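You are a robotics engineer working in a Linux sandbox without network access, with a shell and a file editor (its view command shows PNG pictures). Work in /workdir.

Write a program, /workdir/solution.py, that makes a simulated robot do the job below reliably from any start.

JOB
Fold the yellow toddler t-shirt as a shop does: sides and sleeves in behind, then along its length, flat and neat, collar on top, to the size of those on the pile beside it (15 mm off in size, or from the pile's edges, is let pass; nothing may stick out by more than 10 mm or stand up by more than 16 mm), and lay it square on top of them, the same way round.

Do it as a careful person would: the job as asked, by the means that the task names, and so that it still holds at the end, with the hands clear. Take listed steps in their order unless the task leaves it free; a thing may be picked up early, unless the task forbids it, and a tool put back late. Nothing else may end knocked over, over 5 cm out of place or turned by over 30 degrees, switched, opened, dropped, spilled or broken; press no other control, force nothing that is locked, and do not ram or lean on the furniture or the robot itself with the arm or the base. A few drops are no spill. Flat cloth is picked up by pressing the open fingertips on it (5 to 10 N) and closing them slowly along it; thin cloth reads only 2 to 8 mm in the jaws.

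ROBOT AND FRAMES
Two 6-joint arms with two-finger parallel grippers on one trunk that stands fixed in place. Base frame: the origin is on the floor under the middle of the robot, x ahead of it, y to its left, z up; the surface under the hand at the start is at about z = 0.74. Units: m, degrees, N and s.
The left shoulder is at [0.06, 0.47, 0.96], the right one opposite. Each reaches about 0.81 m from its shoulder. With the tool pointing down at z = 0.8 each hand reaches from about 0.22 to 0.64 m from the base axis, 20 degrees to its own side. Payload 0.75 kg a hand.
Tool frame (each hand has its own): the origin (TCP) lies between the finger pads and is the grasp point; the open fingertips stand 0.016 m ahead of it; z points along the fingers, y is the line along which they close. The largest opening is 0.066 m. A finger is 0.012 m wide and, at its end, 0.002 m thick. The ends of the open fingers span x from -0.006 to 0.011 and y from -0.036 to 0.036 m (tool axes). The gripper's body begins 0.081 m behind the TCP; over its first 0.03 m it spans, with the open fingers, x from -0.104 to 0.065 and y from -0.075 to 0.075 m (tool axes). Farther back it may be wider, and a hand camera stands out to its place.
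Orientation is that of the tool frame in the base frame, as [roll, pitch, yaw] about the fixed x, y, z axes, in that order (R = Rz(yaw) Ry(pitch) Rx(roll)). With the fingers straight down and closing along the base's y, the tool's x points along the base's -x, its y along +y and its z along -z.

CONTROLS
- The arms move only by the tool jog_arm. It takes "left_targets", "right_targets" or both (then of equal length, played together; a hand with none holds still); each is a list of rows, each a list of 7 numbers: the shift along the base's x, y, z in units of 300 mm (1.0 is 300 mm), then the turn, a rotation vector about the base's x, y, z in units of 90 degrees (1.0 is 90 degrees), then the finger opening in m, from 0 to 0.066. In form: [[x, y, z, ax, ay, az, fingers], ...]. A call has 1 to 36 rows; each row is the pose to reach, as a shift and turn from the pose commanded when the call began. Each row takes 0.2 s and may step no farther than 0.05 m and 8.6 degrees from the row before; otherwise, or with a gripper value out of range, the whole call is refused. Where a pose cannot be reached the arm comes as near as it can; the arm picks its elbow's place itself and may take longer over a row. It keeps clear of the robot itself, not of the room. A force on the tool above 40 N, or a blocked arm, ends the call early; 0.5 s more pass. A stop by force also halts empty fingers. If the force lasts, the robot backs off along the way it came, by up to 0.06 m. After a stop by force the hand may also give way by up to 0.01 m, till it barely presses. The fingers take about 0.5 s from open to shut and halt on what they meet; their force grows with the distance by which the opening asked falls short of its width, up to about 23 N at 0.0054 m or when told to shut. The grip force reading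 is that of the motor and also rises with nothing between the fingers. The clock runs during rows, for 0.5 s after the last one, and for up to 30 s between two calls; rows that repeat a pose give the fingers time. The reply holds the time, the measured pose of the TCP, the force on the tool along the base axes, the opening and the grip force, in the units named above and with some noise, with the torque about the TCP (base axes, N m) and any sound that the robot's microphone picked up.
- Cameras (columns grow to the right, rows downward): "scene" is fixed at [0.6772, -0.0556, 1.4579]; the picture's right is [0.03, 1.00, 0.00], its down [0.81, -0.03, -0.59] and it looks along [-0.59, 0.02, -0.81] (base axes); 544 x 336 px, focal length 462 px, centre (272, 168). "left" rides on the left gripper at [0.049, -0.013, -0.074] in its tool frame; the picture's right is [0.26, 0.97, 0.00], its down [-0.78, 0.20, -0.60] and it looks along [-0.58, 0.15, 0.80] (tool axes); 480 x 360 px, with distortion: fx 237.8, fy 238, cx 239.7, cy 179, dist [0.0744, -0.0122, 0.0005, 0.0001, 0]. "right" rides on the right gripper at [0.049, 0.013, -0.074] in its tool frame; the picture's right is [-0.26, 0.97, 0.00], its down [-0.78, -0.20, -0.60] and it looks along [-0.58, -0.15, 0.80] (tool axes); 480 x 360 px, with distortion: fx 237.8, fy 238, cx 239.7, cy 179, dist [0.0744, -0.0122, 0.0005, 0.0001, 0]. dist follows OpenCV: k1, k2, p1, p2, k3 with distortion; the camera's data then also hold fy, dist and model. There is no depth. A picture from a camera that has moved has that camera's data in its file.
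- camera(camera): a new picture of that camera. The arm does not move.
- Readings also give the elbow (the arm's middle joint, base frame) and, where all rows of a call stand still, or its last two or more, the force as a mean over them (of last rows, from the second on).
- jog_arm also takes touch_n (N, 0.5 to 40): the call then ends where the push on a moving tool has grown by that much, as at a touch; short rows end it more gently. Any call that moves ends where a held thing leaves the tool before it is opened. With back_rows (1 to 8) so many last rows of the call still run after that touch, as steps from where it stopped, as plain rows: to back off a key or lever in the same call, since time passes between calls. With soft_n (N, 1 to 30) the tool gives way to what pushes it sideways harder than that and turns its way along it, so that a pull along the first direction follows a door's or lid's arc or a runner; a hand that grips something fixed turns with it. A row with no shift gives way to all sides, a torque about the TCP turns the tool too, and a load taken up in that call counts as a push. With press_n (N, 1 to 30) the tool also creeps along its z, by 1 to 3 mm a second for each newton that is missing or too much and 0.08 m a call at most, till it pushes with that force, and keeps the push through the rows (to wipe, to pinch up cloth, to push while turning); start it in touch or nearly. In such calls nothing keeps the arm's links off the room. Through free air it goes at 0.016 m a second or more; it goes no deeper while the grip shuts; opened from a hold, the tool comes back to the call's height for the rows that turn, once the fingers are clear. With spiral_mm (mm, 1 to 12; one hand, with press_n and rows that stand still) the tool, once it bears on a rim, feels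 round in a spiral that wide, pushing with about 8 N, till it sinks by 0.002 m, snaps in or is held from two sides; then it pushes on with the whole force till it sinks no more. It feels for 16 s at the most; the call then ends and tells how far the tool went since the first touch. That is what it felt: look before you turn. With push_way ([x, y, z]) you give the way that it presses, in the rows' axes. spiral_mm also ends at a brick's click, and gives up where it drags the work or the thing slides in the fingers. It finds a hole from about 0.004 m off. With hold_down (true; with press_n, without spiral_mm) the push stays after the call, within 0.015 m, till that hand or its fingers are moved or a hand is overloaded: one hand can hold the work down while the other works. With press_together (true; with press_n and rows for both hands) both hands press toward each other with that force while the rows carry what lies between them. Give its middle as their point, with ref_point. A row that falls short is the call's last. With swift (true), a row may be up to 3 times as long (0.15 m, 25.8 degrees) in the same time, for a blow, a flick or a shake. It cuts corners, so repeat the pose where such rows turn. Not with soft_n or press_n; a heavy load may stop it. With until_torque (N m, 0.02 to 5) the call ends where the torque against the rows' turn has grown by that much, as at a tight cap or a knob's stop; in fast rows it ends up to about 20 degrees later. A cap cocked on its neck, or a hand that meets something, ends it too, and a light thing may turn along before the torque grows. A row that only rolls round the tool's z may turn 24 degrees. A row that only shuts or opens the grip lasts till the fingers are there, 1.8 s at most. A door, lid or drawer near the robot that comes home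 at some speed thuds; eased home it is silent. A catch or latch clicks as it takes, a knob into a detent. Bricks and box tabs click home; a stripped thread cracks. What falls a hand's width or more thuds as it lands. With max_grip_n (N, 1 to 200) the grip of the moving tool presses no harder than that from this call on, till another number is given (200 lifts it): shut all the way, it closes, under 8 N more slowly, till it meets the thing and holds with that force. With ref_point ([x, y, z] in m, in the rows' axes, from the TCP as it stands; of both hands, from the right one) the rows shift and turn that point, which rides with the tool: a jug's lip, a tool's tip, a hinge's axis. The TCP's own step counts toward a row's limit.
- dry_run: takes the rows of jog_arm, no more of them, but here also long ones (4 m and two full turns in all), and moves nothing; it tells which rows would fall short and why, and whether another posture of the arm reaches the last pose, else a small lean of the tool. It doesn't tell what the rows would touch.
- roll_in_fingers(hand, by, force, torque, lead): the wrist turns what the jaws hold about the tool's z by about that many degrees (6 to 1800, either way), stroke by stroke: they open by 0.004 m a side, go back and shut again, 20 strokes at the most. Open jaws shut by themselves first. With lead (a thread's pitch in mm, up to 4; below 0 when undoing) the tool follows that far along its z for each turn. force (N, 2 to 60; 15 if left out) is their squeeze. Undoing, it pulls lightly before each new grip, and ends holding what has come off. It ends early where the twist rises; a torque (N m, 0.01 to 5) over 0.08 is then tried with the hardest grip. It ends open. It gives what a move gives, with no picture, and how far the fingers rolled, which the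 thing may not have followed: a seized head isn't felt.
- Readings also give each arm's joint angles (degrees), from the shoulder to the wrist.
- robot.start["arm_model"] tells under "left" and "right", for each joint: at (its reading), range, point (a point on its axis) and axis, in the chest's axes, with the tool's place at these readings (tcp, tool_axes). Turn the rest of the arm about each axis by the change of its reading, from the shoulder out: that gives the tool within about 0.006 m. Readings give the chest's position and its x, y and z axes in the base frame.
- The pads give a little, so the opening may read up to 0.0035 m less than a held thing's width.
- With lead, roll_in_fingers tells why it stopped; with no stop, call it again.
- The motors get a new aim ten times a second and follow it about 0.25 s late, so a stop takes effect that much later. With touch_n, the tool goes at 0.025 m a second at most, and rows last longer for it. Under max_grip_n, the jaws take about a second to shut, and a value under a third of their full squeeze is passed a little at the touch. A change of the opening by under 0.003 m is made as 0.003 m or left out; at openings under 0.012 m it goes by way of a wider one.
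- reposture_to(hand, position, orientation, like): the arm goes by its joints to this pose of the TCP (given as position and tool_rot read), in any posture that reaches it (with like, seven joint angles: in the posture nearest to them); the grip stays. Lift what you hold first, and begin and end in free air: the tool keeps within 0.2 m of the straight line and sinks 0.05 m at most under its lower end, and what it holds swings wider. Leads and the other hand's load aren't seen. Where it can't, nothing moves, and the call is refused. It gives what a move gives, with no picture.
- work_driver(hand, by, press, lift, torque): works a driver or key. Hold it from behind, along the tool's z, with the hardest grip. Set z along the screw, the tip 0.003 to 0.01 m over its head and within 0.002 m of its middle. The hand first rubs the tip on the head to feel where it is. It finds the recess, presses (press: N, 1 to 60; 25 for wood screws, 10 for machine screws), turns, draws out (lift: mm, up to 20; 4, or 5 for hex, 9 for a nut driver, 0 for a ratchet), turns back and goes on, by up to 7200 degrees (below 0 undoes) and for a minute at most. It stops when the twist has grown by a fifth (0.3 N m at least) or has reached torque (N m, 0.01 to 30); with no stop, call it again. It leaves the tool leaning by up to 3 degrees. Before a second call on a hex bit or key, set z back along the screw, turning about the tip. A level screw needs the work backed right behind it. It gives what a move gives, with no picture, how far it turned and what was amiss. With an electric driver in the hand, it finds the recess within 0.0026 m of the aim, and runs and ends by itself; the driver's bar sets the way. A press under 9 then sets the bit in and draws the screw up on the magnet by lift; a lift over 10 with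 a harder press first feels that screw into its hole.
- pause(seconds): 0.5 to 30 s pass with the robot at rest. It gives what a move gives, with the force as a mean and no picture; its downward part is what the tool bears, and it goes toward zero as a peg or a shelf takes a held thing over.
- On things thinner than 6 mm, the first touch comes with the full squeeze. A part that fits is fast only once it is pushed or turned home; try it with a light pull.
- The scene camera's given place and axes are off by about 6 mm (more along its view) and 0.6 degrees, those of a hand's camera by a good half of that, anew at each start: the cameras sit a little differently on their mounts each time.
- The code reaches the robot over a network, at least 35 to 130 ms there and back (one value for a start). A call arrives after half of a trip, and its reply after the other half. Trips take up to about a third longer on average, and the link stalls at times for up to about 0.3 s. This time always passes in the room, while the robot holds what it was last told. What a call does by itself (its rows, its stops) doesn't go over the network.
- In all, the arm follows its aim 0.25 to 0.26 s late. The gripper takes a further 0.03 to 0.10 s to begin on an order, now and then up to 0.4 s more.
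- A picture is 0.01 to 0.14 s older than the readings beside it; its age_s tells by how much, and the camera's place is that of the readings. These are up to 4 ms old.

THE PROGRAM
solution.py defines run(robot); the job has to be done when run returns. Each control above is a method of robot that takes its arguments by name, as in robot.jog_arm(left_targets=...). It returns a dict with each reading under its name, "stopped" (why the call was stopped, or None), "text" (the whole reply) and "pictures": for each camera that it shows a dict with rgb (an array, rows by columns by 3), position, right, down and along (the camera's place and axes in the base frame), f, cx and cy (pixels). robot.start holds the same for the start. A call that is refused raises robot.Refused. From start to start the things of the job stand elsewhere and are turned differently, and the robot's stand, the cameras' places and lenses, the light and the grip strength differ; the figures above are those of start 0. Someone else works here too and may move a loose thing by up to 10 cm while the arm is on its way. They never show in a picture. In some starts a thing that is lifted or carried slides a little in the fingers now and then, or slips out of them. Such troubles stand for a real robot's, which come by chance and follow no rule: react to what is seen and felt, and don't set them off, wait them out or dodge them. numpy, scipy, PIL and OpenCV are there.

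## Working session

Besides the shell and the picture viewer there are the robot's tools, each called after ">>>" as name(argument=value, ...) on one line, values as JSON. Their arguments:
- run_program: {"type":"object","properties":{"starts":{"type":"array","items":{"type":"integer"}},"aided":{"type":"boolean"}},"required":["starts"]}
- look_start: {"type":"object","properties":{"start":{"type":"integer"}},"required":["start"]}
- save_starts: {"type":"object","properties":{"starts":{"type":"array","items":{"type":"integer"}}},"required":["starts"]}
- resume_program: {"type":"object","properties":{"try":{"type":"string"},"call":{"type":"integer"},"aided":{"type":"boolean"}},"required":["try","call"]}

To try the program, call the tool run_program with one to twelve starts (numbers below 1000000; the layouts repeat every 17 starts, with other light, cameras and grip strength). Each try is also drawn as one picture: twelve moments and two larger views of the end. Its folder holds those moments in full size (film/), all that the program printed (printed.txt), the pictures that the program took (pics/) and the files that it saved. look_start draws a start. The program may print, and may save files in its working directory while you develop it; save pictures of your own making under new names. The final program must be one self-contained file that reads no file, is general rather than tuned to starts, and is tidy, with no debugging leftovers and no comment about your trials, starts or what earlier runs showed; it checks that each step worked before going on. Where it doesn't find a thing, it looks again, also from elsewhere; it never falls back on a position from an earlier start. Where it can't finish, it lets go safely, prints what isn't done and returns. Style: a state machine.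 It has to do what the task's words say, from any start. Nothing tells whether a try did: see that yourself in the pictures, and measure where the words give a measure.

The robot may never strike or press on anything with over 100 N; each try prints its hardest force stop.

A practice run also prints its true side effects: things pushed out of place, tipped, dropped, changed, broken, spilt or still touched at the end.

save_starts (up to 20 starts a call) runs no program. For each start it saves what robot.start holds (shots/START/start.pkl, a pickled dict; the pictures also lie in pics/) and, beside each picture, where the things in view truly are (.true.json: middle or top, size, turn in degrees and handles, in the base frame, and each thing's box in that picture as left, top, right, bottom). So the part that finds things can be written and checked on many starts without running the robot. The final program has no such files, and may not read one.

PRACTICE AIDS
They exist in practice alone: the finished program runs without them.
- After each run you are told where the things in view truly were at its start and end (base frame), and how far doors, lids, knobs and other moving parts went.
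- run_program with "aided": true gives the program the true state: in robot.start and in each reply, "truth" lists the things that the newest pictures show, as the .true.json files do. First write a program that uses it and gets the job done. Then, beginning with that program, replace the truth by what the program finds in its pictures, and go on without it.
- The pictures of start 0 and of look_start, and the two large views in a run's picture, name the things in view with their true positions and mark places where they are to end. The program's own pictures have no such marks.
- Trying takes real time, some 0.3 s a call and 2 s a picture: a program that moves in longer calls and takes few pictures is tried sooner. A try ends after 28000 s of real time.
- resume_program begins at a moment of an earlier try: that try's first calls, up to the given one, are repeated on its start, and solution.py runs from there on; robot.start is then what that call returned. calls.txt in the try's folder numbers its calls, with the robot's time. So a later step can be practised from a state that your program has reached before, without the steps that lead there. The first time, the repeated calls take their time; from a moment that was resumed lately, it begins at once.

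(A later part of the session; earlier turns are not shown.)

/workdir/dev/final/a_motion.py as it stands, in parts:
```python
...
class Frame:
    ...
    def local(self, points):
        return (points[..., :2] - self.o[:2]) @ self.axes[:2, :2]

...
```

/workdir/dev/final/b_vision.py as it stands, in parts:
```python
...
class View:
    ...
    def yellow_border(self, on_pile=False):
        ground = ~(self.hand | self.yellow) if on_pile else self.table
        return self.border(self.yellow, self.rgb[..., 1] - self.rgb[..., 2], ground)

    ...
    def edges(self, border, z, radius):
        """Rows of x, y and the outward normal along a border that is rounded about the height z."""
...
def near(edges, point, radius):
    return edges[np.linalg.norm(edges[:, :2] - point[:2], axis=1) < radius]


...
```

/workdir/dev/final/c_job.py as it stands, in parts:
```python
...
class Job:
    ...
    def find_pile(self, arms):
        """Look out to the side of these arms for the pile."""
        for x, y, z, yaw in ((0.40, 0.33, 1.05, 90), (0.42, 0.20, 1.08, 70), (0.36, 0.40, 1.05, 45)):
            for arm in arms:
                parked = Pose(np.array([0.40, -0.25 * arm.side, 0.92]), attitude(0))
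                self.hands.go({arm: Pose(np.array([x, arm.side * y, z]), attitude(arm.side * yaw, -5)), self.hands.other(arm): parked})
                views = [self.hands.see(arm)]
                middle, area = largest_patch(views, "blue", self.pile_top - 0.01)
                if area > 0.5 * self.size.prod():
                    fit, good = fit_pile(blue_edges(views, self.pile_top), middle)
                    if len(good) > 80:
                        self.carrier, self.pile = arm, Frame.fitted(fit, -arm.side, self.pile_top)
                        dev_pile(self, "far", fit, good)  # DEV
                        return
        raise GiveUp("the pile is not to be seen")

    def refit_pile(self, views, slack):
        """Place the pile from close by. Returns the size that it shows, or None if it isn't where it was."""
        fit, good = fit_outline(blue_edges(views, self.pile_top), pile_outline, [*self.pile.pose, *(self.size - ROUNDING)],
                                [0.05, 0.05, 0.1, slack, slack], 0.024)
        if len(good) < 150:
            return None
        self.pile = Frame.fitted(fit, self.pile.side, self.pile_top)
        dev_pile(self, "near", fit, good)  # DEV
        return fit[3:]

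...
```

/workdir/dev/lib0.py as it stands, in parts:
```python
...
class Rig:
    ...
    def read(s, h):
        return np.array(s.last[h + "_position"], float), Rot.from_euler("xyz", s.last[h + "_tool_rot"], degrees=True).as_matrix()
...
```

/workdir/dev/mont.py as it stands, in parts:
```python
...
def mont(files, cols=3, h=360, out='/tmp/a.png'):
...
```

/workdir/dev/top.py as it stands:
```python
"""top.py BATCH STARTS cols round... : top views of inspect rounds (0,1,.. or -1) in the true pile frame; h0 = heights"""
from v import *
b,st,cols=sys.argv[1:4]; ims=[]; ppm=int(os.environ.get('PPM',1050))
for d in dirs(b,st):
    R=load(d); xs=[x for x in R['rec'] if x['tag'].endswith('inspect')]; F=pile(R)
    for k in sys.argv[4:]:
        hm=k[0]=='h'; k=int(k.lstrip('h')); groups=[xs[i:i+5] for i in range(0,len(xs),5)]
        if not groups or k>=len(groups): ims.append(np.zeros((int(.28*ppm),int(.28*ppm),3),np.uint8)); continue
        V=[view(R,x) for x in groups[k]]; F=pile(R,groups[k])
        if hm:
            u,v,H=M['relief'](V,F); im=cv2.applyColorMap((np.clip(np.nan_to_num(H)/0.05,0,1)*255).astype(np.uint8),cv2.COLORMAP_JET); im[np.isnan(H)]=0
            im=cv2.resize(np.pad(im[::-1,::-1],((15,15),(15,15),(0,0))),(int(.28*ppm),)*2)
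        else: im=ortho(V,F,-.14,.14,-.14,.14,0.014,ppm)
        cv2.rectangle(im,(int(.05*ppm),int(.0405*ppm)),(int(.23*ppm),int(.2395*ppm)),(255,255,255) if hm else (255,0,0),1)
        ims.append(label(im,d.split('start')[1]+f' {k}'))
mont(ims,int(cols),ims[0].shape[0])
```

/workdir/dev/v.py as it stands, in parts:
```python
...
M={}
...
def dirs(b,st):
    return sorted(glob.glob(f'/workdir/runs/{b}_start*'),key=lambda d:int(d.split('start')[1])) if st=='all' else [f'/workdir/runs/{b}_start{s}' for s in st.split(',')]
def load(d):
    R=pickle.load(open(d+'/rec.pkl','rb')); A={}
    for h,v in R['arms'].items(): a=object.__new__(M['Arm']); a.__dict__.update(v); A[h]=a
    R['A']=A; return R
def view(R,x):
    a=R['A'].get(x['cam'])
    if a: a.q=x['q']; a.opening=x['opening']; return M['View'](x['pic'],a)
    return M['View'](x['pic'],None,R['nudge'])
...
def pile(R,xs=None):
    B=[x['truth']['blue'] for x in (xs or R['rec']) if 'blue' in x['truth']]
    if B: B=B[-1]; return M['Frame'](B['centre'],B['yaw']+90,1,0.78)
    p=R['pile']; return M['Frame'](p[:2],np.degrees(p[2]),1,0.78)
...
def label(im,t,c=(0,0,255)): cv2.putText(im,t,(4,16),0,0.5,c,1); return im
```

```bash
cd /workdir/dev; python3 res2.py 020 2185,2167,2242,2113,2068; PPM=1400 python3 top.py 020 2080,2185,2242,2113 4 0 -1
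```

```text
# 2185 L 9 {'PAT_DEPTH': 0.006, 'FOLD_SLACK': 0.026} ['HOVER inside 0.87 outside 0.00'] ['0.0033 0.0060 left 0.00'] ['[8, 5] 0.2'] pinches 6
   seen top 40 neck [85, 22] u -93 v 117 -63 pile [0, 0] mine [10, 5] | [[112,116],[71,70]] [87,99] [3,22] -1.9 19
      pat
   patt top 31 neck [82, 24] u -101 v 116 -67 pile [0, 0] mine [10, 5] 
      drag [-2, -13] 0.0 [-3, -11, 0]
   seen top 30 neck [82, 12] u -102 v 109 -76 pile [0, 0] mine [13, 5] | [[107,110],[77,80]] [90,109] [-4,15] -4.0 13
      drag [2, -20] 4.0 [2, -22, -1]
   seen top 34 neck [84, 3] u -101 v 99 -78 pile [0, 0] mine [13, 5] | [[100,100],[84,87]] [113,105] [-8,7] 1.2 14
      drag [9, -12] -1.2 [11, -8, -1]
   seen top 37 neck [88, 0] u -95 v 98 -82 pile [0, 0] mine [13, 5] | [[99,99],[87,90]] [110,101] [-4,5] 1.2 14
      pat
   seen top 31 neck [86, 0] u -95 v 99 -85 pile [1, 0] mine [12, 5] | [[101,99],[88,92]] [94,102] [0,5] -2.3 11
      drag [-1, -10] 2.3 [-2, -7, 0]
   seen top 34 neck [87, -2] u -96 v 99 -86 pile [1, 0] mine [12, 5] | [[100,99],[89,92]] [108,101] [-3,5] 0.9 11
      pat
   seen top 31 neck [86, -2] u -95 v 100 -86 pile [1, -1] mine [12, 6] | [[101,99],[89,92]] [106,101] [-4,5] 0.4 11
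# 2167 L 8 {'PAT_DEPTH': 0.003, 'FOLD_SLACK': 0.023} ['HOVER inside 0.83 outside 0.00'] ['0.0067 0.0079 left 0.00'] ['[-2, -1] -0.2'] pinches 6
   seen top 45 neck [89, 10] u -95 v 96 -84 pile [0, 0] mine [-2, -1] | [[89,98],[84,78]] [99,76] [8,6] 6.6 17
      pat
   patt top 30 neck [80, 12] u -103 v 97 -83 pile [0, 0] mine [-2, -1] 
      drag [-6, -11] 0.0 [-6, -11, 1]
   seen top 31 neck [80, 2] u -103 v 91 -90 pile [0, 0] mine [-2, -1] | [[85,90],[88,88]] [106,85] [-1,0] 5.0 7
      drag [14, 6] -5.1 [16, 6, -1]
   seen top 32 neck [84, 2] u -95 v 90 -83 pile [0, 0] mine [-2, -1] | [[90,93],[83,86]] [99,83] [3,3] 3.1 7
   seen top 32 neck [84, 3] u -96 v 90 -81 pile [0, 0] mine [-2, -1] | [[90,93],[82,85]] [99,82] [4,4] 3.5 7
   seen top 32 neck [84, 3] u -96 v 90 -81 pile [0, 0] mine [-2, -1] | [[90,92],[82,85]] [99,82] [4,4] 3.5 8
      pat
   seen top 28 neck [87, -21] u -97 v 68 -109 pile [7, 10] mine [-3, -1] | [[66,68],[106,110]] [96,78] [7,-21] 3.5 5
      drag [9, 28] -3.5 [13, 31, 0]
   seen top 32 neck [85, 0] u -101 v 86 -82 pile [7, 11] mine [-2, -1] | [[91,89],[80,88]] [96,98] [1,3] -1.9 5
      pat
   seen top 27 neck [86, -25] u -98 v 62 -108 pile [15, 23] mine [-3, -1] | [[66,66],[104,111]] [94,81] [6,-21] 1.9 5
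# 2242 L 15 {'PAT_DEPTH': 0.003, 'FOLD_SLACK': 0.023} ['HOVER inside 0.65 outside 0.00'] ['0.0074 0.0083 left 0.00'] ['[2, -2] -0.4'] pinches 6
   seen top 67 neck [79, 3] u -106 v 76 -85 pile [0, 0] mine [3, -1] | [[69,74],[105,100]] [107,94] [-4,-15] 4.0 40
      pat
   patt top 30 neck [74, 3] u -112 v 78 -105 pile [0, 0] mine [3, -1] 
      drag [4, -12] 0.0 [6, -12, 0]
   seen top 29 neck [74, 0] u -111 v 65 -106 pile [0, 0] mine [3, -1] | [[68,72],[104,100]] [112,88] [-7,-16] 5.9 5
      drag [0, 23] -6.0 [2, 26, 0]
   seen top 33 neck [82, 9] u -99 v 84 -80 pile [0, 1] mine [2, -2] | [[88,85],[87,94]] [99,107] [-3,-2] -2.8 7
      pat
   seen top 32 neck [83, 11] u -99 v 87 -79 pile [0, 1] mine [2, -2] | [[89,88],[86,93]] [99,106] [-3,-1] -2.7 5
# 2113 L 5 {'PAT_DEPTH': 0.006, 'FOLD_SLACK': 0.026} ['HOVER inside 0.56 outside 0.00'] ['0.0069 0.0077 left 0.00'] ['[3, -1] -0.4'] pinches 6
   seen top 63 neck [87, 12] u -97 v 98 -90 pile [0, 0] mine [3, -1] | [[90,100],[92,89]] [98,90] [4,2] 3.4 37
      pat
   patt top 33 neck [82, 12] u -100 v 97 -89 pile [0, 0] mine [3, -1] 
      drag [-1, -13] 0.0 [-1, -13, 0]
   seen top 32 neck [82, 3] u -99 v 94 -92 pile [0, 0] mine [3, -1] | [[83,94],[94,93]] [105,87] [0,-3] 5.4 13
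      drag [1, 6] -8.1 [2, 6, 0]
   seen top 35 neck [82, 4] u -99 v 94 -92 pile [0, 0] mine [3, -1] | [[84,94],[94,93]] [105,104] [-4,-2] 1.8 14
      pat
   seen top 34 neck [83, 3] u -98 v 89 -94 pile [0, 0] mine [3, -1] | [[84,94],[95,94]] [104,88] [1,-3] 4.9 14
      drag [-1, 7] -7.1 [-1, 5, 0]
   seen top 37 neck [83, 3] u -98 v 89 -93 pile [0, 0] mine [3, -1] | [[85,94],[94,94]] [104,104] [-4,-2] 1.1 14
      pat
   seen top 36 neck [83, 2] u -96 v 88 -95 pile [0, 0] mine [3, -1] | [[84,93],[94,96]] [103,103] [-3,-3] 1.1 16
      pat
   seen top 30 neck [81, 0] u -99 v 85 -98 pile [0, 0] mine [3, -1] | [[81,90],[96,98]] [105,89] [-1,-6] 4.5 10
      drag [3, 10] -4.5 [5, 10, 0]
   seen top 34 neck [83, 2] u -97 v 87 -98 pile [0, 0] mine [3, -1] | [[86,92],[94,97]] [102,105] [-2,-3] -0.1 13
      pat
   seen top 33 neck [83, 1] u -96 v 86 -99 pile [0, 0] mine [3, -1] | [[85,92],[94,97]] [101,105] [-3,-4] -0.4 11
# 2068 L 11 {'PAT_DEPTH': 0.003, 'FOLD_SLACK': 0.026} ['HOVER inside 0.68 outside 0.00'] ['0.0069 0.0080 left 0.00'] ['[0, -5] -0.2'] pinches 6
   seen top 64 neck [89, 1] u -100 v 85 -86 pile [0, 0] mine [0, -5] | [[77,86],[93,90]] [96,91] [6,-5] 2.6 35
      pat
   patt top 32 neck [81, 1] u -108 v 85 -93 pile [0, 0] mine [0, -5] 
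      drag [-6, -11] 0.0 [-7, -11, 0]
   seen top 30 neck [79, -7] u -107 v 77 -95 pile [1, 0] mine [0, -4] | [[70,76],[95,96]] [105,90] [-1,-11] 4.0 10
      drag [8, 14] -4.0 [11, 14, 0]
   seen top 31 neck [81, -2] u -105 v 83 -82 pile [1, 0] mine [0, -4] | [[78,82],[87,90]] [92,105] [0,-4] -2.6 8
      drag [4, 6] 3.7 [6, 3, 0]
   seen top 32 neck [83, 3] u -105 v 88 -81 pile [1, 0] mine [0, -4] | [[80,85],[86,88]] [92,104] [1,-2] -2.1 11
      pat
   seen top 32 neck [84, 5] u -103 v 90 -83 pile [1, 0] mine [0, -4] | [[79,86],[87,90]] [99,103] [-1,-3] -0.4 11
```

View /tmp/a.png

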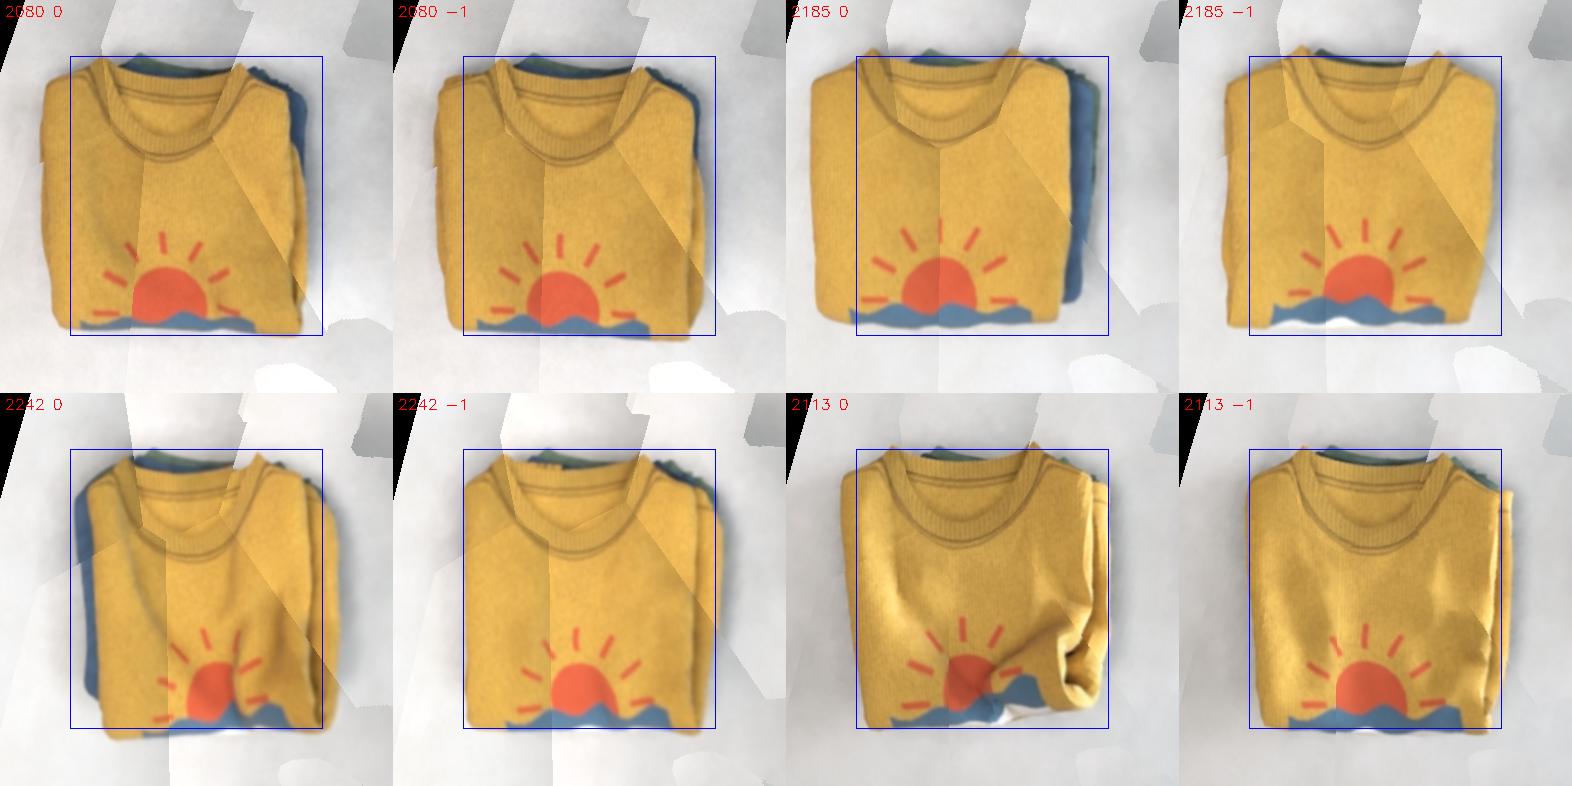

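```bash
cd /workdir/runs; for s in 2080 2185 2167 2205; do echo $s; grep -E "FOLLOW|PILE" 020_start$s/log.txt | cut -c1-110; done; grep -A14 "== square" 020_start2167/log.txt | cut -c1-220 | sed -n 14,50p
```

```text
2080
    PILE far size [190, 173] 137 err [-2, 3] -0.3 true [ 0.516 -0.366] -17.0
    PILE near size [191, 172] 650 err [2, 2] 0.4 true [ 0.516 -0.366] -17.0
    PILE far size [191, 173] 136 err [-1, 4] -0.1 true [ 0.516 -0.366] -17.0
    PILE near size [190, 171] 433 err [1, 4] 0.0 true [ 0.516 -0.366] -17.0
    FOLLOW [3, -6] -0.0 20/28
    FOLLOW [1, 0] 0.0 69/74
    FOLLOW [0, 0] 0.0 0/0
    FOLLOW [1, 0] -0.0 30/33
2185
    PILE far size [191, 172] 189 err [5, 5] 1.1 true [ 0.484 -0.399] -10.0
    PILE near size [191, 173] 620 err [7, 5] 0.7 true [ 0.484 -0.399] -10.0
    PILE far size [191, 172] 192 err [6, 5] 0.8 true [ 0.484 -0.399] -10.0
    PILE near size [191, 172] 420 err [8, 5] 0.2 true [ 0.484 -0.399] -10.0
    FOLLOW [3, 0] -0.5 143/145
    FOLLOW [3, 0] -0.1 71/73
    FOLLOW [0, 0] 0.0 0/0
    FOLLOW [0, 0] 0.0 0/0
    FOLLOW [0, 0] 0.0 0/0
    FOLLOW [0, 0] 0.0 0/0
    FOLLOW [0, 0] 0.0 0/0
2167
    PILE far size [190, 173] 163 err [-4, 0] 0.8 true [ 0.298 -0.39 ] -28.0
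    PILE near size [189, 172] 576 err [-3, 0] 0.1 true [ 0.298 -0.39 ] -28.0
    PILE far size [189, 173] 161 err [-3, 0] 0.8 true [ 0.298 -0.39 ] -28.0
    PILE near size [189, 171] 401 err [-2, -1] -0.2 true [ 0.298 -0.39 ] -28.0
    FOLLOW [1, -1] 0.1 28/29
    FOLLOW [1, 0] -0.1 29/31
    FOLLOW [0, 0] 0.0 0/0
    FOLLOW [0, 0] 0.0 0/0
    FOLLOW [0, 0] 0.0 0/0
    FOLLOW [0, 13] 1.0 158/159
    FOLLOW [0, 0] 0.0 0/0
    FOLLOW [1, 15] 0.8 158/159
2205
    PILE far size [189, 171] 199 err [-3, -1] 0.3 true [ 0.379 -0.396] -27.0
    PILE near size [189, 172] 635 err [0, 0] -0.0 true [ 0.379 -0.396] -27.0
    PILE far size [189, 172] 200 err [-2, -1] 0.4 true [ 0.379 -0.396] -27.0
    PILE near size [189, 171] 433 err [-1, -1] -0.2 true [ 0.379 -0.396] -27.0
    PILE near size [189, 171] 431 err [-1, -1] -0.2 true [ 0.379 -0.396] -27.0
    PILE near size [189, 171] 434 err [0, -1] -0.3 true [ 0.379 -0.396] -27.0
    PILE near size [188, 171] 430 err [-1, -1] -0.2 true [ 0.379 -0.396] -27.0
    FOLLOW [0, 0] -0.0 0/0
    FOLLOW [0, 0] -0.0 0/0
    FOLLOW [0, 0] -0.0 0/0
    FOLLOW [0, 0] -0.0 0/0
    FOLLOW [0, 0] -0.0 0/0
    FOLLOW [-1, 6] 0.3 59/61
    FOLLOW [0, 0] -0.0 0/0
    FOLLOW [0, 0] -0.0 0/0
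    FOLLOW [0, 0] -0.0 0/0
    FOLLOW [0, 0] -0.0 0/0
[156 inspect] t=218.8 
    r tip=[0.276, -0.4815, 0.9729] err=[0.4, -0.2, 2.9] rerr=[-0.1, -0.5, 0.5] F=[-0.3, 0.4, -0.8] o=0.0657 g=0.0 q=[-15, -29, 132, 11, 73, 102]
--
== square
   IK miss right 0.0284 [ 21.  -6. 142.   0.  44. 175.]
   IK miss right 0.0284 [ 21.  -6. 142.   0.  44. 175.]
[166 square.drag.hover] t=226.2 
    r tip=[0.2802, -0.3891, 0.8346] err=[-0.5, -3.1, -0.4] rerr=[0.4, 0.4, 8.5] F=[0.0, -0.7, 0.4] o=0.0657 g=0.1 q=[20, -6, 142, 0, 44, 175]
   IK miss right 0.0284 [ 21.  -4. 143.   0.  41. 175.]
   IK miss right 0.0284 [ 21.  -1. 144.   0.  37. 175.]
   IK miss right 0.0283 [ 21.   3. 145.   0.  33. 175.]
   IK miss right 0.0283 [ 21.   3. 145.   0.  33. 175.]
   IK miss right 0.0283 [ 21.   3. 145.   0.  33. 175.]
[167 square.drag] t=227.1 right hand out of reach, approached as far as the arm can: row 1 (row 1: joint 6 at its end (1 is at the shoulder); short by 0.014 m and 9.0 degrees)
    r tip=[0.2801, -0.3891, 0.8345] err=[-0.6, -3.1, 45.5] rerr=[0.3, 0.5, 8.5] F=[0.4, -0.8, 1.7] o=0.0657 g=0.1 q=[20, -6, 142, 0, 44, 175]
   IK miss right 0.0062 [ 20.  -3. 143.   0.  40. 175.]
   IK miss right 0.0106 [ 20.  -2. 144.   0.  39. 175.]
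   IK miss right 0.0150 [ 20.  -1. 144.   0.  37. 175.]
--
== square
   IK miss right 0.0266 [ 21.  -6. 142.   0.  44. 175.]
   IK miss right 0.0266 [ 21.  -6. 142.   0.  44. 175.]
[180 square.drag.hover] t=238.8 
    r tip=[0.2794, -0.3896, 0.832] err=[-2.0, -3.8, -3.0] rerr=[0.5, 1.0, 7.7] F=[0.1, -0.8, 0.8] o=0.0657 g=0.1 q=[20, -6, 142, 0, 44, 175]
   IK miss right 0.0266 [ 21.  -4. 143.   0.  41. 175.]
   IK miss right 0.0266 [ 21.  -1. 144.   0.  37. 175.]
   IK miss right 0.0266 [ 21.   3. 144.   0.  33. 175.]
   IK miss right 0.0266 [ 21.   3. 144.   0.  33. 175.]
   IK miss right 0.0266 [ 21.   3. 144.   0.  33. 175.]
[181 square.drag] t=239.7 right hand out of reach, approached as far as the arm can: row 1 (row 1: joint 6 at its end (1 is at the shoulder); short by 0.012 m and 8.0 degrees)
    r tip=[0.2792, -0.3896, 0.8319] err=[-2.2, -3.8, 42.9] rerr=[0.4, 1.1, 7.7] F=[0.7, -0.4, 1.2] o=0.0657 g=0.0 q=[20, -6, 142, 0, 44, 175]
   IK miss right 0.0048 [ 20.  -3. 143.   1.  40. 175.]
   IK miss right 0.0091 [ 20.  -2. 143.   1.  39. 175.]
   IK miss right 0.0133 [ 20.  -1. 144.   0.  37. 175.]
--
== square
[206 square.drag.hover] t=267.1 
```

```bash
cd /workdir/dev; cat > edges.py <<'E'
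"""edges.py BATCH STARTS round: blue and yellow edge points of an inspect round, coloured by view, true pile frame"""
from v import *
b,st=sys.argv[1:3]; ims=[]; S=1500; C=[(0,0,255),(0,160,255),(0,255,255),(0,255,0),(255,128,0)]
for d in dirs(b,st):
  R=load(d); xs=[x for x in R['rec'] if x['tag'].endswith('inspect')]; groups=[xs[i:i+5] for i in range(0,len(xs),5)]
  for k in sys.argv[3:]:
    g=groups[int(k)]; T=pile(R,g); im=np.zeros((int(.27*S),)*2+(3,),np.uint8); c=.135*S
    cv2.polylines(im,[np.round(c-S*M['pile_outline'](.191,.172)[:,::-1]).astype(np.int32)],True,(90,90,90))
    for j,x in enumerate(g):
        v=view(R,x)
        for p in T.local(v.edges(v.yellow_border(True),.792,.009)): cv2.circle(im,(int(c-S*p[1]),int(c-S*p[0])),1,C[j],-1)
        for p in T.local(M['blue_edges']([v],.78)): cv2.circle(im,(int(c-S*p[1]),int(c-S*p[0])),1,(255,255,255),-1)
    ims.append(label(im,d[-4:]+' '+k))
mont(ims,4,ims[0].shape[0])
E
python3 edges.py 020 2080,2185,2113,2068 1 2
```

```text
(no output)
```

View /tmp/a.png

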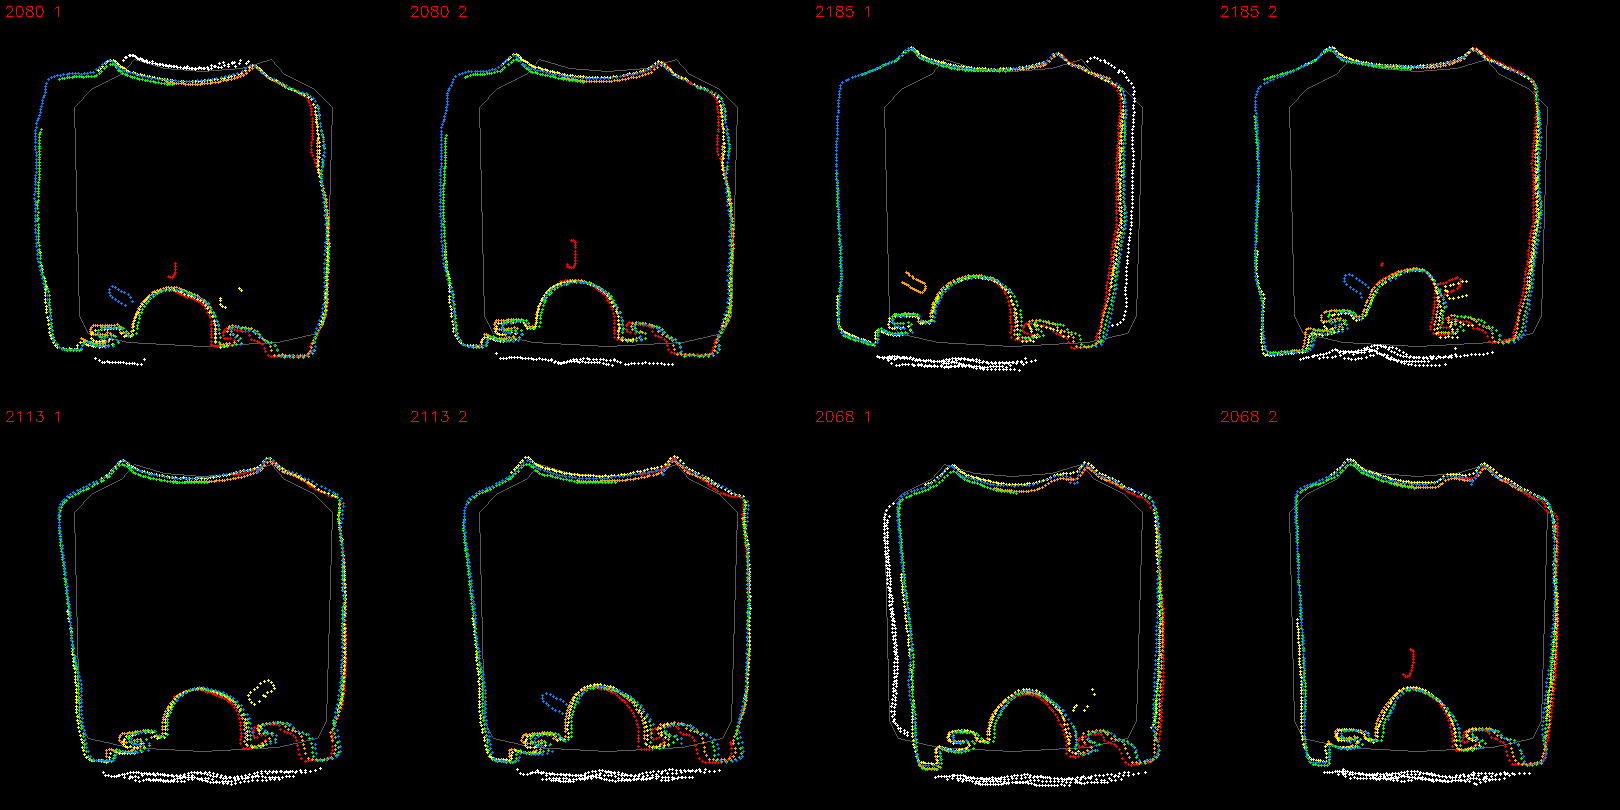

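```bash
cd /workdir/dev; cat > pilemove.py <<'E'
import glob,re,sys,numpy as np
for b in sys.argv[1:]:
  for d in sorted(glob.glob(f'/workdir/runs/{b}_*'),key=lambda d:int(d.split('start')[1])):
    t=open(d+'/log.txt').read(); n=int(d.split('start')[1])
    if '== turn_over' not in t: continue
    i=t.index('== turn_over')
    a=re.findall(r'PILE near.*err (\[.*?\]) (\S+) true \[(.*?)\] (\S+)',t[:i])
    if not a: continue
    P=[np.array([float(x) for x in m[2].split()]+[float(m[3])/1000]) for m in a]
    Q=[(m[0],np.array([float(x) for x in m[1].split()]+[float(m[2])/1000])) for m in re.findall(r'RESULT (\w+).*\n.*pile \[(.*?)\] (\S+) mine',t[i:])]
    f=lambda x:np.round(1000*x).astype(int).tolist()
    print(b,n,'L',n%17,'err',a[-1][0],'slide',f(P[-1]-P[0]),' '.join(q[0][:4]+str(f(q[1]-P[-1])).replace(' ','') for q in Q[:4]),'end',f(Q[-1][1]-P[-1]))
E
python3 pilemove.py 018 019 020
```

```text
018 1632 L 0 err [-5, -1] slide [0, 0, 0] seen[0,0,0] seen[0,0,0] seen[1,20,2] end [1, 20, 2]
018 1655 L 6 err [0, 3] slide [0, 0, 0] seen[0,-1,0] seen[0,-1,0] seen[11,23,2] end [11, 23, 2]
018 1674 L 8 err [-3, 0] slide [0, 0, 0] seen[0,0,0] seen[0,0,0] seen[14,42,7] end [14, 42, 7]
018 1694 L 11 err [1, -4] slide [0, 0, 0] seen[0,0,0] seen[0,0,0] seen[1,-1,0] end [1, -1, 0]
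018 1714 L 14 err [2, -2] slide [0, 0, 0] seen[0,0,0] seen[0,0,0] seen[-1,-36,-6] end [-1, -36, -6]
018 1720 L 3 err [-2, -5] slide [0, 0, 0] seen[0,0,0] seen[0,0,0] seen[1,0,0] end [1, 0, 0]
018 1735 L 1 err [-4, -2] slide [0, 0, 0] seen[0,0,0] seen[0,0,0] seen[-1,4,2] end [-1, 4, 2]
018 1758 L 7 err [0, -1] slide [0, 0, 0] seen[0,0,0] seen[0,0,0] seen[1,4,-1] end [1, 4, -1]
018 1777 L 9 err [7, 3] slide [0, 0, 0] seen[0,0,0] seen[0,0,0] seen[0,-7,0] end [0, -7, 0]
018 1800 L 15 err [-1, -1] slide [0, 1, 0] seen[0,0,0] seen[0,0,0] seen[4,-18,-2] end [4, -18, -2]
018 1804 L 2 err [3, 5] slide [0, 0, 0] seen[0,0,0] seen[0,0,0] seen[1,0,-1] end [1, 0, -1]
018 1831 L 12 err [-1, -3] slide [0, 0, 0] seen[0,0,0] seen[0,0,0] seen[0,0,0] end [0, 0, 0]
019 1836 L 0 err [-1, -2] slide [0, 0, 0] held[0,0,0] seen[0,0,0] patt[5,0,0] seen[5,0,0] end [5, 0, 0]
019 1859 L 6 err [1, 5] slide [0, 0, 0] held[0,0,0] seen[0,0,0] patt[0,0,0] seen[0,0,0] end [0, 0, 0]
019 1878 L 8 err [0, 0] slide [0, 0, 0] held[0,0,0] seen[0,0,0] patt[0,0,0] seen[0,0,0] end [0, 0, 0]
019 1898 L 11 err [0, -4] slide [0, 0, 0] held[0,-1,1] seen[-8,-19,2] patt[-8,-19,2] seen[-8,-19,2] end [-9, -20, 2]
019 1918 L 14 err [1, -1] slide [0, 0, 0] held[0,0,0] seen[0,0,0] patt[0,0,0] seen[0,-1,0] end [0, -1, 0]
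019 1928 L 7 err [-1, -1] slide [0, 0, 0] held[0,0,0] seen[0,0,0] patt[1,0,0] seen[1,0,0] end [1, 0, 0]
019 1942 L 4 err [5, 1] slide [0, 0, 0] held[0,0,0] seen[0,-1,0] patt[0,0,0] seen[0,-1,0] end [0, -1, 0]
019 1960 L 5 err [1, -1] slide [0, 0, 0] held[0,0,0] seen[0,-3,0] patt[0,-3,0] seen[0,-3,0] end [0, -3, 0]
019 1982 L 10 err [2, -2] slide [0, 0, 0] held[0,0,0] seen[0,0,0] patt[0,0,0] seen[0,0,0] end [0, 0, 0]
019 2002 L 13 err [1, 3] slide [0, 0, 0] held[0,0,0] seen[0,0,0] patt[0,0,0] seen[0,0,0] end [1, 0, 0]
019 2022 L 16 err [-1, 5] slide [0, 0, 0] held[0,0,0] seen[0,-3,0] patt[0,-3,0] seen[0,-3,0] end [0, -3, 0]
019 2026 L 3 err [-1, -4] slide [0, 0, 0] held[0,0,0] seen[0,0,0] patt[0,0,0] seen[0,0,0] end [1, 0, 0]
020 2048 L 8 err [-2, 0] slide [0, 0, 0] held[0,0,0] seen[0,0,0] patt[0,0,0] seen[0,0,0] end [0, 0, 0]
020 2068 L 11 err [0, -5] slide [0, 0, 0] held[0,0,0] seen[0,0,0] patt[0,0,0] seen[1,0,0] end [1, 0, 0]
020 2080 L 6 err [1, 4] slide [0, 0, 0] held[-2,-3,1] seen[-3,-10,3] patt[-3,-10,3] seen[-3,-10,3] end [-3, -10, 3]
020 2105 L 14 err [0, -4] slide [0, 0, 0] held[0,0,0] seen[0,0,0] patt[0,0,0] seen[0,-1,0] end [0, 0, 0]
020 2113 L 5 err [3, -1] slide [0, 0, 0] held[0,0,0] seen[0,0,0] patt[0,0,0] seen[0,0,0] end [0, 0, 0]
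020 2126 L 1 err [-4, 1] slide [0, 0, 0] held[0,0,0] seen[0,0,0] patt[5,0,0] seen[5,0,0] end [6, 0, 0]
020 2144 L 2 err [4, 3] slide [0, 0, 0] held[0,0,0] seen[0,0,0] patt[0,0,0] seen[0,0,0] end [0, 0, 0]
020 2167 L 8 err [-2, -1] slide [0, 0, 0] held[0,0,0] seen[0,0,0] patt[0,0,0] seen[0,0,0] end [15, 23, 1]
020 2185 L 9 err [8, 5] slide [0, 0, 0] held[0,0,0] seen[0,0,0] patt[0,0,0] seen[0,0,0] end [1, -1, 0]
020 2205 L 12 err [-1, -1] slide [0, 0, 0] held[0,0,0] seen[0,0,0] patt[0,0,0] seen[0,0,0] end [4, 3, -1]
020 2221 L 11 err [-1, -2] slide [0, 0, 0] held[0,0,0] seen[0,0,0] patt[0,0,0] seen[0,0,0] end [0, 0, 0]
020 2242 L 15 err [2, -2] slide [0, 0, 0] held[0,0,0] seen[0,0,0] patt[0,0,0] seen[0,0,0] end [0, 1, 0]
```

```bash
cd /workdir/runs; for s in 019_start1898 020_start2080 019_start1960 020_start2221 020_start2068 019_start1859; do echo "#### $s"; sed -n '/== turn_over/,/== inspect/p' $s/log.txt | grep -v TRUE | grep -v DRY| grep -v '^\[' | cut -c1-170; done
```

```text
#### 019_start1898
== turn_over
    r tip=[0.5137, -0.4464, 0.9042] err=[0.2, 0.1, -0.8] rerr=[-0.1, 0.3, -0.0] F=[4.4, -0.1, -0.7] o=0.0037 g=6.2 q=[6, 19, 92, -5, 64, 35]
    r tip=[0.4635, -0.5388, 0.8089] err=[-1.4, -1.2, -1.1] rerr=[-0.1, 0.0, 0.0] F=[0.0, -0.3, 1.3] o=0.0037 g=5.4 q=[-31, 26, 118, 63, 52, -48]
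    RESULT held lean 45.0 end -76 edge 80 moved 0 o 0.0037
    r tip=[0.4459, -0.5703, 0.8098] err=[-0.9, 0.7, -0.2] rerr=[0.1, 0.4, 0.0] F=[-1.5, 2.9, 1.3] o=0.0037 g=5.7 q=[-36, 27, 117, 59, 55, -49]
    r tip=[0.447, -0.5719, 0.8024] err=[1.0, 0.9, 2.4] rerr=[-0.0, -0.2, 0.2] F=[-1.2, 2.2, 1.4] o=0.0037 g=5.3 q=[-37, 28, 116, 60, 55, -51]
    r tip=[0.4436, -0.5769, 0.8015] err=[-0.5, -0.6, 0.9] rerr=[-0.0, -0.0, 0.2] F=[-2.3, 2.0, 1.3] o=0.0201 g=0.1 q=[-38, 28, 116, 59, 55, -51]
    r tip=[0.422, -0.6198, 0.8683] err=[-0.3, -2.9, 0.3] rerr=[0.1, -0.0, -0.0] F=[0.1, 0.4, -1.2] o=0.0201 g=0.0 q=[-45, 20, 112, 50, 66, -43]
== inspect
#### 020_start2080
== turn_over
    r tip=[0.5278, -0.3067, 0.9051] err=[2.3, 0.7, 0.1] rerr=[0.3, -0.2, -0.2] F=[3.2, 2.5, -1.2] o=0.0062 g=6.6 q=[29, 17, 101, -34, 44, 65]
    r tip=[0.4966, -0.3935, 0.809] err=[-2.0, 2.0, -1.0] rerr=[0.1, -0.2, -0.1] F=[0.3, 0.7, 0.8] o=0.0063 g=7.2 q=[18, 19, 122, -56, 22, 83]
    RESULT held lean 0.0 end -72 o 0.0063 0.0069
    r tip=[0.49, -0.4284, 0.8116] err=[1.7, 0.5, 1.6] rerr=[-0.1, -0.2, 0.0] F=[3.0, 1.8, -1.5] o=0.0063 g=6.9 q=[13, 17, 125, -58, 19, 80]
    r tip=[0.4885, -0.4301, 0.801] err=[0.7, 0.7, 1.0] rerr=[0.1, -0.1, 0.1] F=[0.6, 1.4, 1.4] o=0.0063 g=7.3 q=[13, 18, 126, -63, 17, 85]
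    r tip=[0.486, -0.4351, 0.7992] err=[-0.6, -0.4, -1.5] rerr=[-0.2, 0.5, 0.3] F=[2.0, 0.3, 0.7] o=0.0204 g=0.0 q=[12, 18, 126, -62, 17, 84]
    r tip=[0.4749, -0.4817, 0.8688] err=[1.8, -3.0, 0.8] rerr=[0.0, -0.0, -0.1] F=[0.0, 1.6, -1.8] o=0.0204 g=0.0 q=[4, 5, 127, -32, 21, 46]
== inspect
#### 019_start1960
== turn_over
    r tip=[0.4472, -0.3928, 0.9046] err=[-0.1, 0.6, -0.4] rerr=[0.2, 0.2, 0.1] F=[3.7, 0.5, -0.3] o=0.0064 g=8.1 q=[13, 12, 102, -4, 66, 16]
    r tip=[0.4364, -0.4837, 0.8114] err=[-0.8, -1.5, 1.4] rerr=[0.1, -0.3, 0.3] F=[-2.9, 0.9, 0.5] o=0.0062 g=7.9 q=[-23, 30, 110, 43, 67, -50]
    RESULT held lean 45.0 end -62 edge 56 moved -2 o 0.0062
    r tip=[0.4337, -0.5197, 0.8099] err=[0.7, 0.3, -0.1] rerr=[0.1, -0.0, 0.0] F=[-2.6, 0.8, 1.5] o=0.0062 g=8.1 q=[-28, 32, 106, 40, 70, -51]
    r tip=[0.4325, -0.5215, 0.7991] err=[-0.3, 0.5, -0.9] rerr=[0.0, 0.1, 0.3] F=[-1.9, 2.2, 1.5] o=0.0062 g=8.1 q=[-28, 34, 106, 40, 69, -52]
    r tip=[0.4334, -0.5264, 0.7998] err=[1.1, -0.4, -0.8] rerr=[-0.2, -0.2, 0.2] F=[-2.0, 1.7, -0.2] o=0.0202 g=0.1 q=[-29, 34, 106, 40, 70, -52]
    r tip=[0.4278, -0.5715, 0.8647] err=[0.5, 0.1, -3.3] rerr=[-0.1, 0.0, 0.2] F=[0.1, 0.1, -1.3] o=0.0202 g=0.0 q=[-34, 28, 99, 35, 81, -47]
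== inspect
#### 020_start2221
== turn_over
    r tip=[0.5077, -0.455, 0.9044] err=[0.5, -2.5, -0.6] rerr=[0.1, 0.1, 0.0] F=[4.0, 1.4, -1.2] o=0.0067 g=11.1 q=[4, 18, 94, -5, 63, 34]
    r tip=[0.4661, -0.5276, 0.8113] err=[-0.6, 0.4, 1.3] rerr=[-0.3, 0.1, 0.0] F=[-0.4, 0.1, 1.9] o=0.0064 g=11.6 q=[-29, 26, 119, 63, 51, -47]
    RESULT held lean 45.0 end -59 o 0.0064 0.0073
    r tip=[0.4542, -0.5522, 0.81] err=[0.7, 0.4, -0.0] rerr=[-0.1, -0.0, 0.1] F=[-2.0, 2.8, -0.1] o=0.0067 g=11.6 q=[-33, 26, 118, 61, 53, -49]
    r tip=[0.4538, -0.5545, 0.8016] err=[1.2, -0.0, 1.6] rerr=[-0.0, -0.1, 0.3] F=[-1.4, 1.5, 1.5] o=0.0067 g=11.4 q=[-34, 28, 118, 61, 53, -50]
    r tip=[0.4524, -0.5583, 0.8016] err=[1.8, -0.4, 1.0] rerr=[-0.2, -0.3, 0.2] F=[-1.1, 1.9, 0.6] o=0.0195 g=0.1 q=[-34, 28, 118, 61, 53, -51]
    r tip=[0.4294, -0.6011, 0.867] err=[0.6, -2.6, -1.0] rerr=[-0.2, -0.2, 0.0] F=[-0.4, 1.7, -2.2] o=0.0195 g=0.1 q=[-42, 19, 114, 51, 64, -42]
== inspect
#### 020_start2068
== turn_over
    r tip=[0.5069, -0.4569, 0.9043] err=[0.1, -1.5, -0.7] rerr=[-0.1, 0.3, 0.4] F=[3.9, 1.3, -0.4] o=0.0069 g=13.8 q=[4, 19, 92, -4, 66, 32]
    r tip=[0.4652, -0.5307, 0.8102] err=[-0.6, 1.0, 0.2] rerr=[-0.3, 0.1, 0.1] F=[0.5, -0.1, 2.5] o=0.0069 g=14.0 q=[-30, 27, 116, 60, 53, -45]
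    RESULT held lean 45.0 end -60 o 0.0069 0.0080
    r tip=[0.4524, -0.5555, 0.8095] err=[-0.1, 0.9, -0.5] rerr=[0.4, 0.2, -0.2] F=[-1.9, 2.4, 0.8] o=0.0069 g=13.4 q=[-34, 27, 116, 58, 56, -46]
    r tip=[0.4514, -0.5566, 0.8006] err=[-0.1, 1.5, 0.6] rerr=[0.3, 0.4, 0.1] F=[-2.5, 1.1, 0.7] o=0.0069 g=13.7 q=[-34, 29, 115, 58, 56, -48]
    r tip=[0.4501, -0.5612, 0.8006] err=[0.4, 0.5, -0.0] rerr=[0.3, -0.1, 0.1] F=[-1.0, 2.6, 0.9] o=0.0201 g=0.1 q=[-35, 29, 115, 58, 56, -48]
    r tip=[0.4276, -0.6026, 0.8685] err=[-0.3, -0.5, 0.5] rerr=[0.1, 0.2, -0.0] F=[-0.5, -0.1, -2.6] o=0.0201 g=0.1 q=[-42, 20, 112, 49, 66, -40]
== inspect
#### 019_start1859
== turn_over
    r tip=[0.5412, -0.3121, 0.9046] err=[2.2, -1.6, -0.4] rerr=[0.1, 0.4, -0.1] F=[3.8, 1.4, -1.1] o=0.0048 g=33.3 q=[27, 19, 98, -32, 44, 62]
    r tip=[0.5117, -0.3963, 0.8115] err=[-1.4, -1.4, 1.5] rerr=[-0.1, -0.3, -0.3] F=[-0.4, 0.9, 0.6] o=0.0044 g=33.1 q=[-3, 24, 131, 125, 34, -93]
    RESULT held lean 45.0 end -61 edge 49 moved -3 o 0.0044
    r tip=[0.5035, -0.4197, 0.8099] err=[-1.4, 1.9, -0.1] rerr=[0.2, 0.3, 0.4] F=[3.4, 1.5, -1.8] o=0.0044 g=33.5 q=[-8, 24, 132, 118, 36, -90]
    r tip=[0.5034, -0.4222, 0.8018] err=[-0.9, 1.4, 1.8] rerr=[0.2, -0.1, 0.1] F=[0.2, 1.1, 0.8] o=0.0044 g=33.5 q=[-8, 25, 132, 120, 38, -93]
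    r tip=[0.5022, -0.4267, 0.8004] err=[-1.0, 0.7, -0.2] rerr=[0.2, 0.0, -0.3] F=[0.8, 0.3, 0.7] o=0.0204 g=0.1 q=[-9, 25, 132, 120, 38, -94]
    r tip=[0.4898, -0.4726, 0.8694] err=[0.2, -1.2, 1.4] rerr=[0.3, -0.3, -0.5] F=[0.4, -0.1, -1.7] o=0.0204 g=0.0 q=[-18, 12, 132, 95, 38, -72]
== inspect
```

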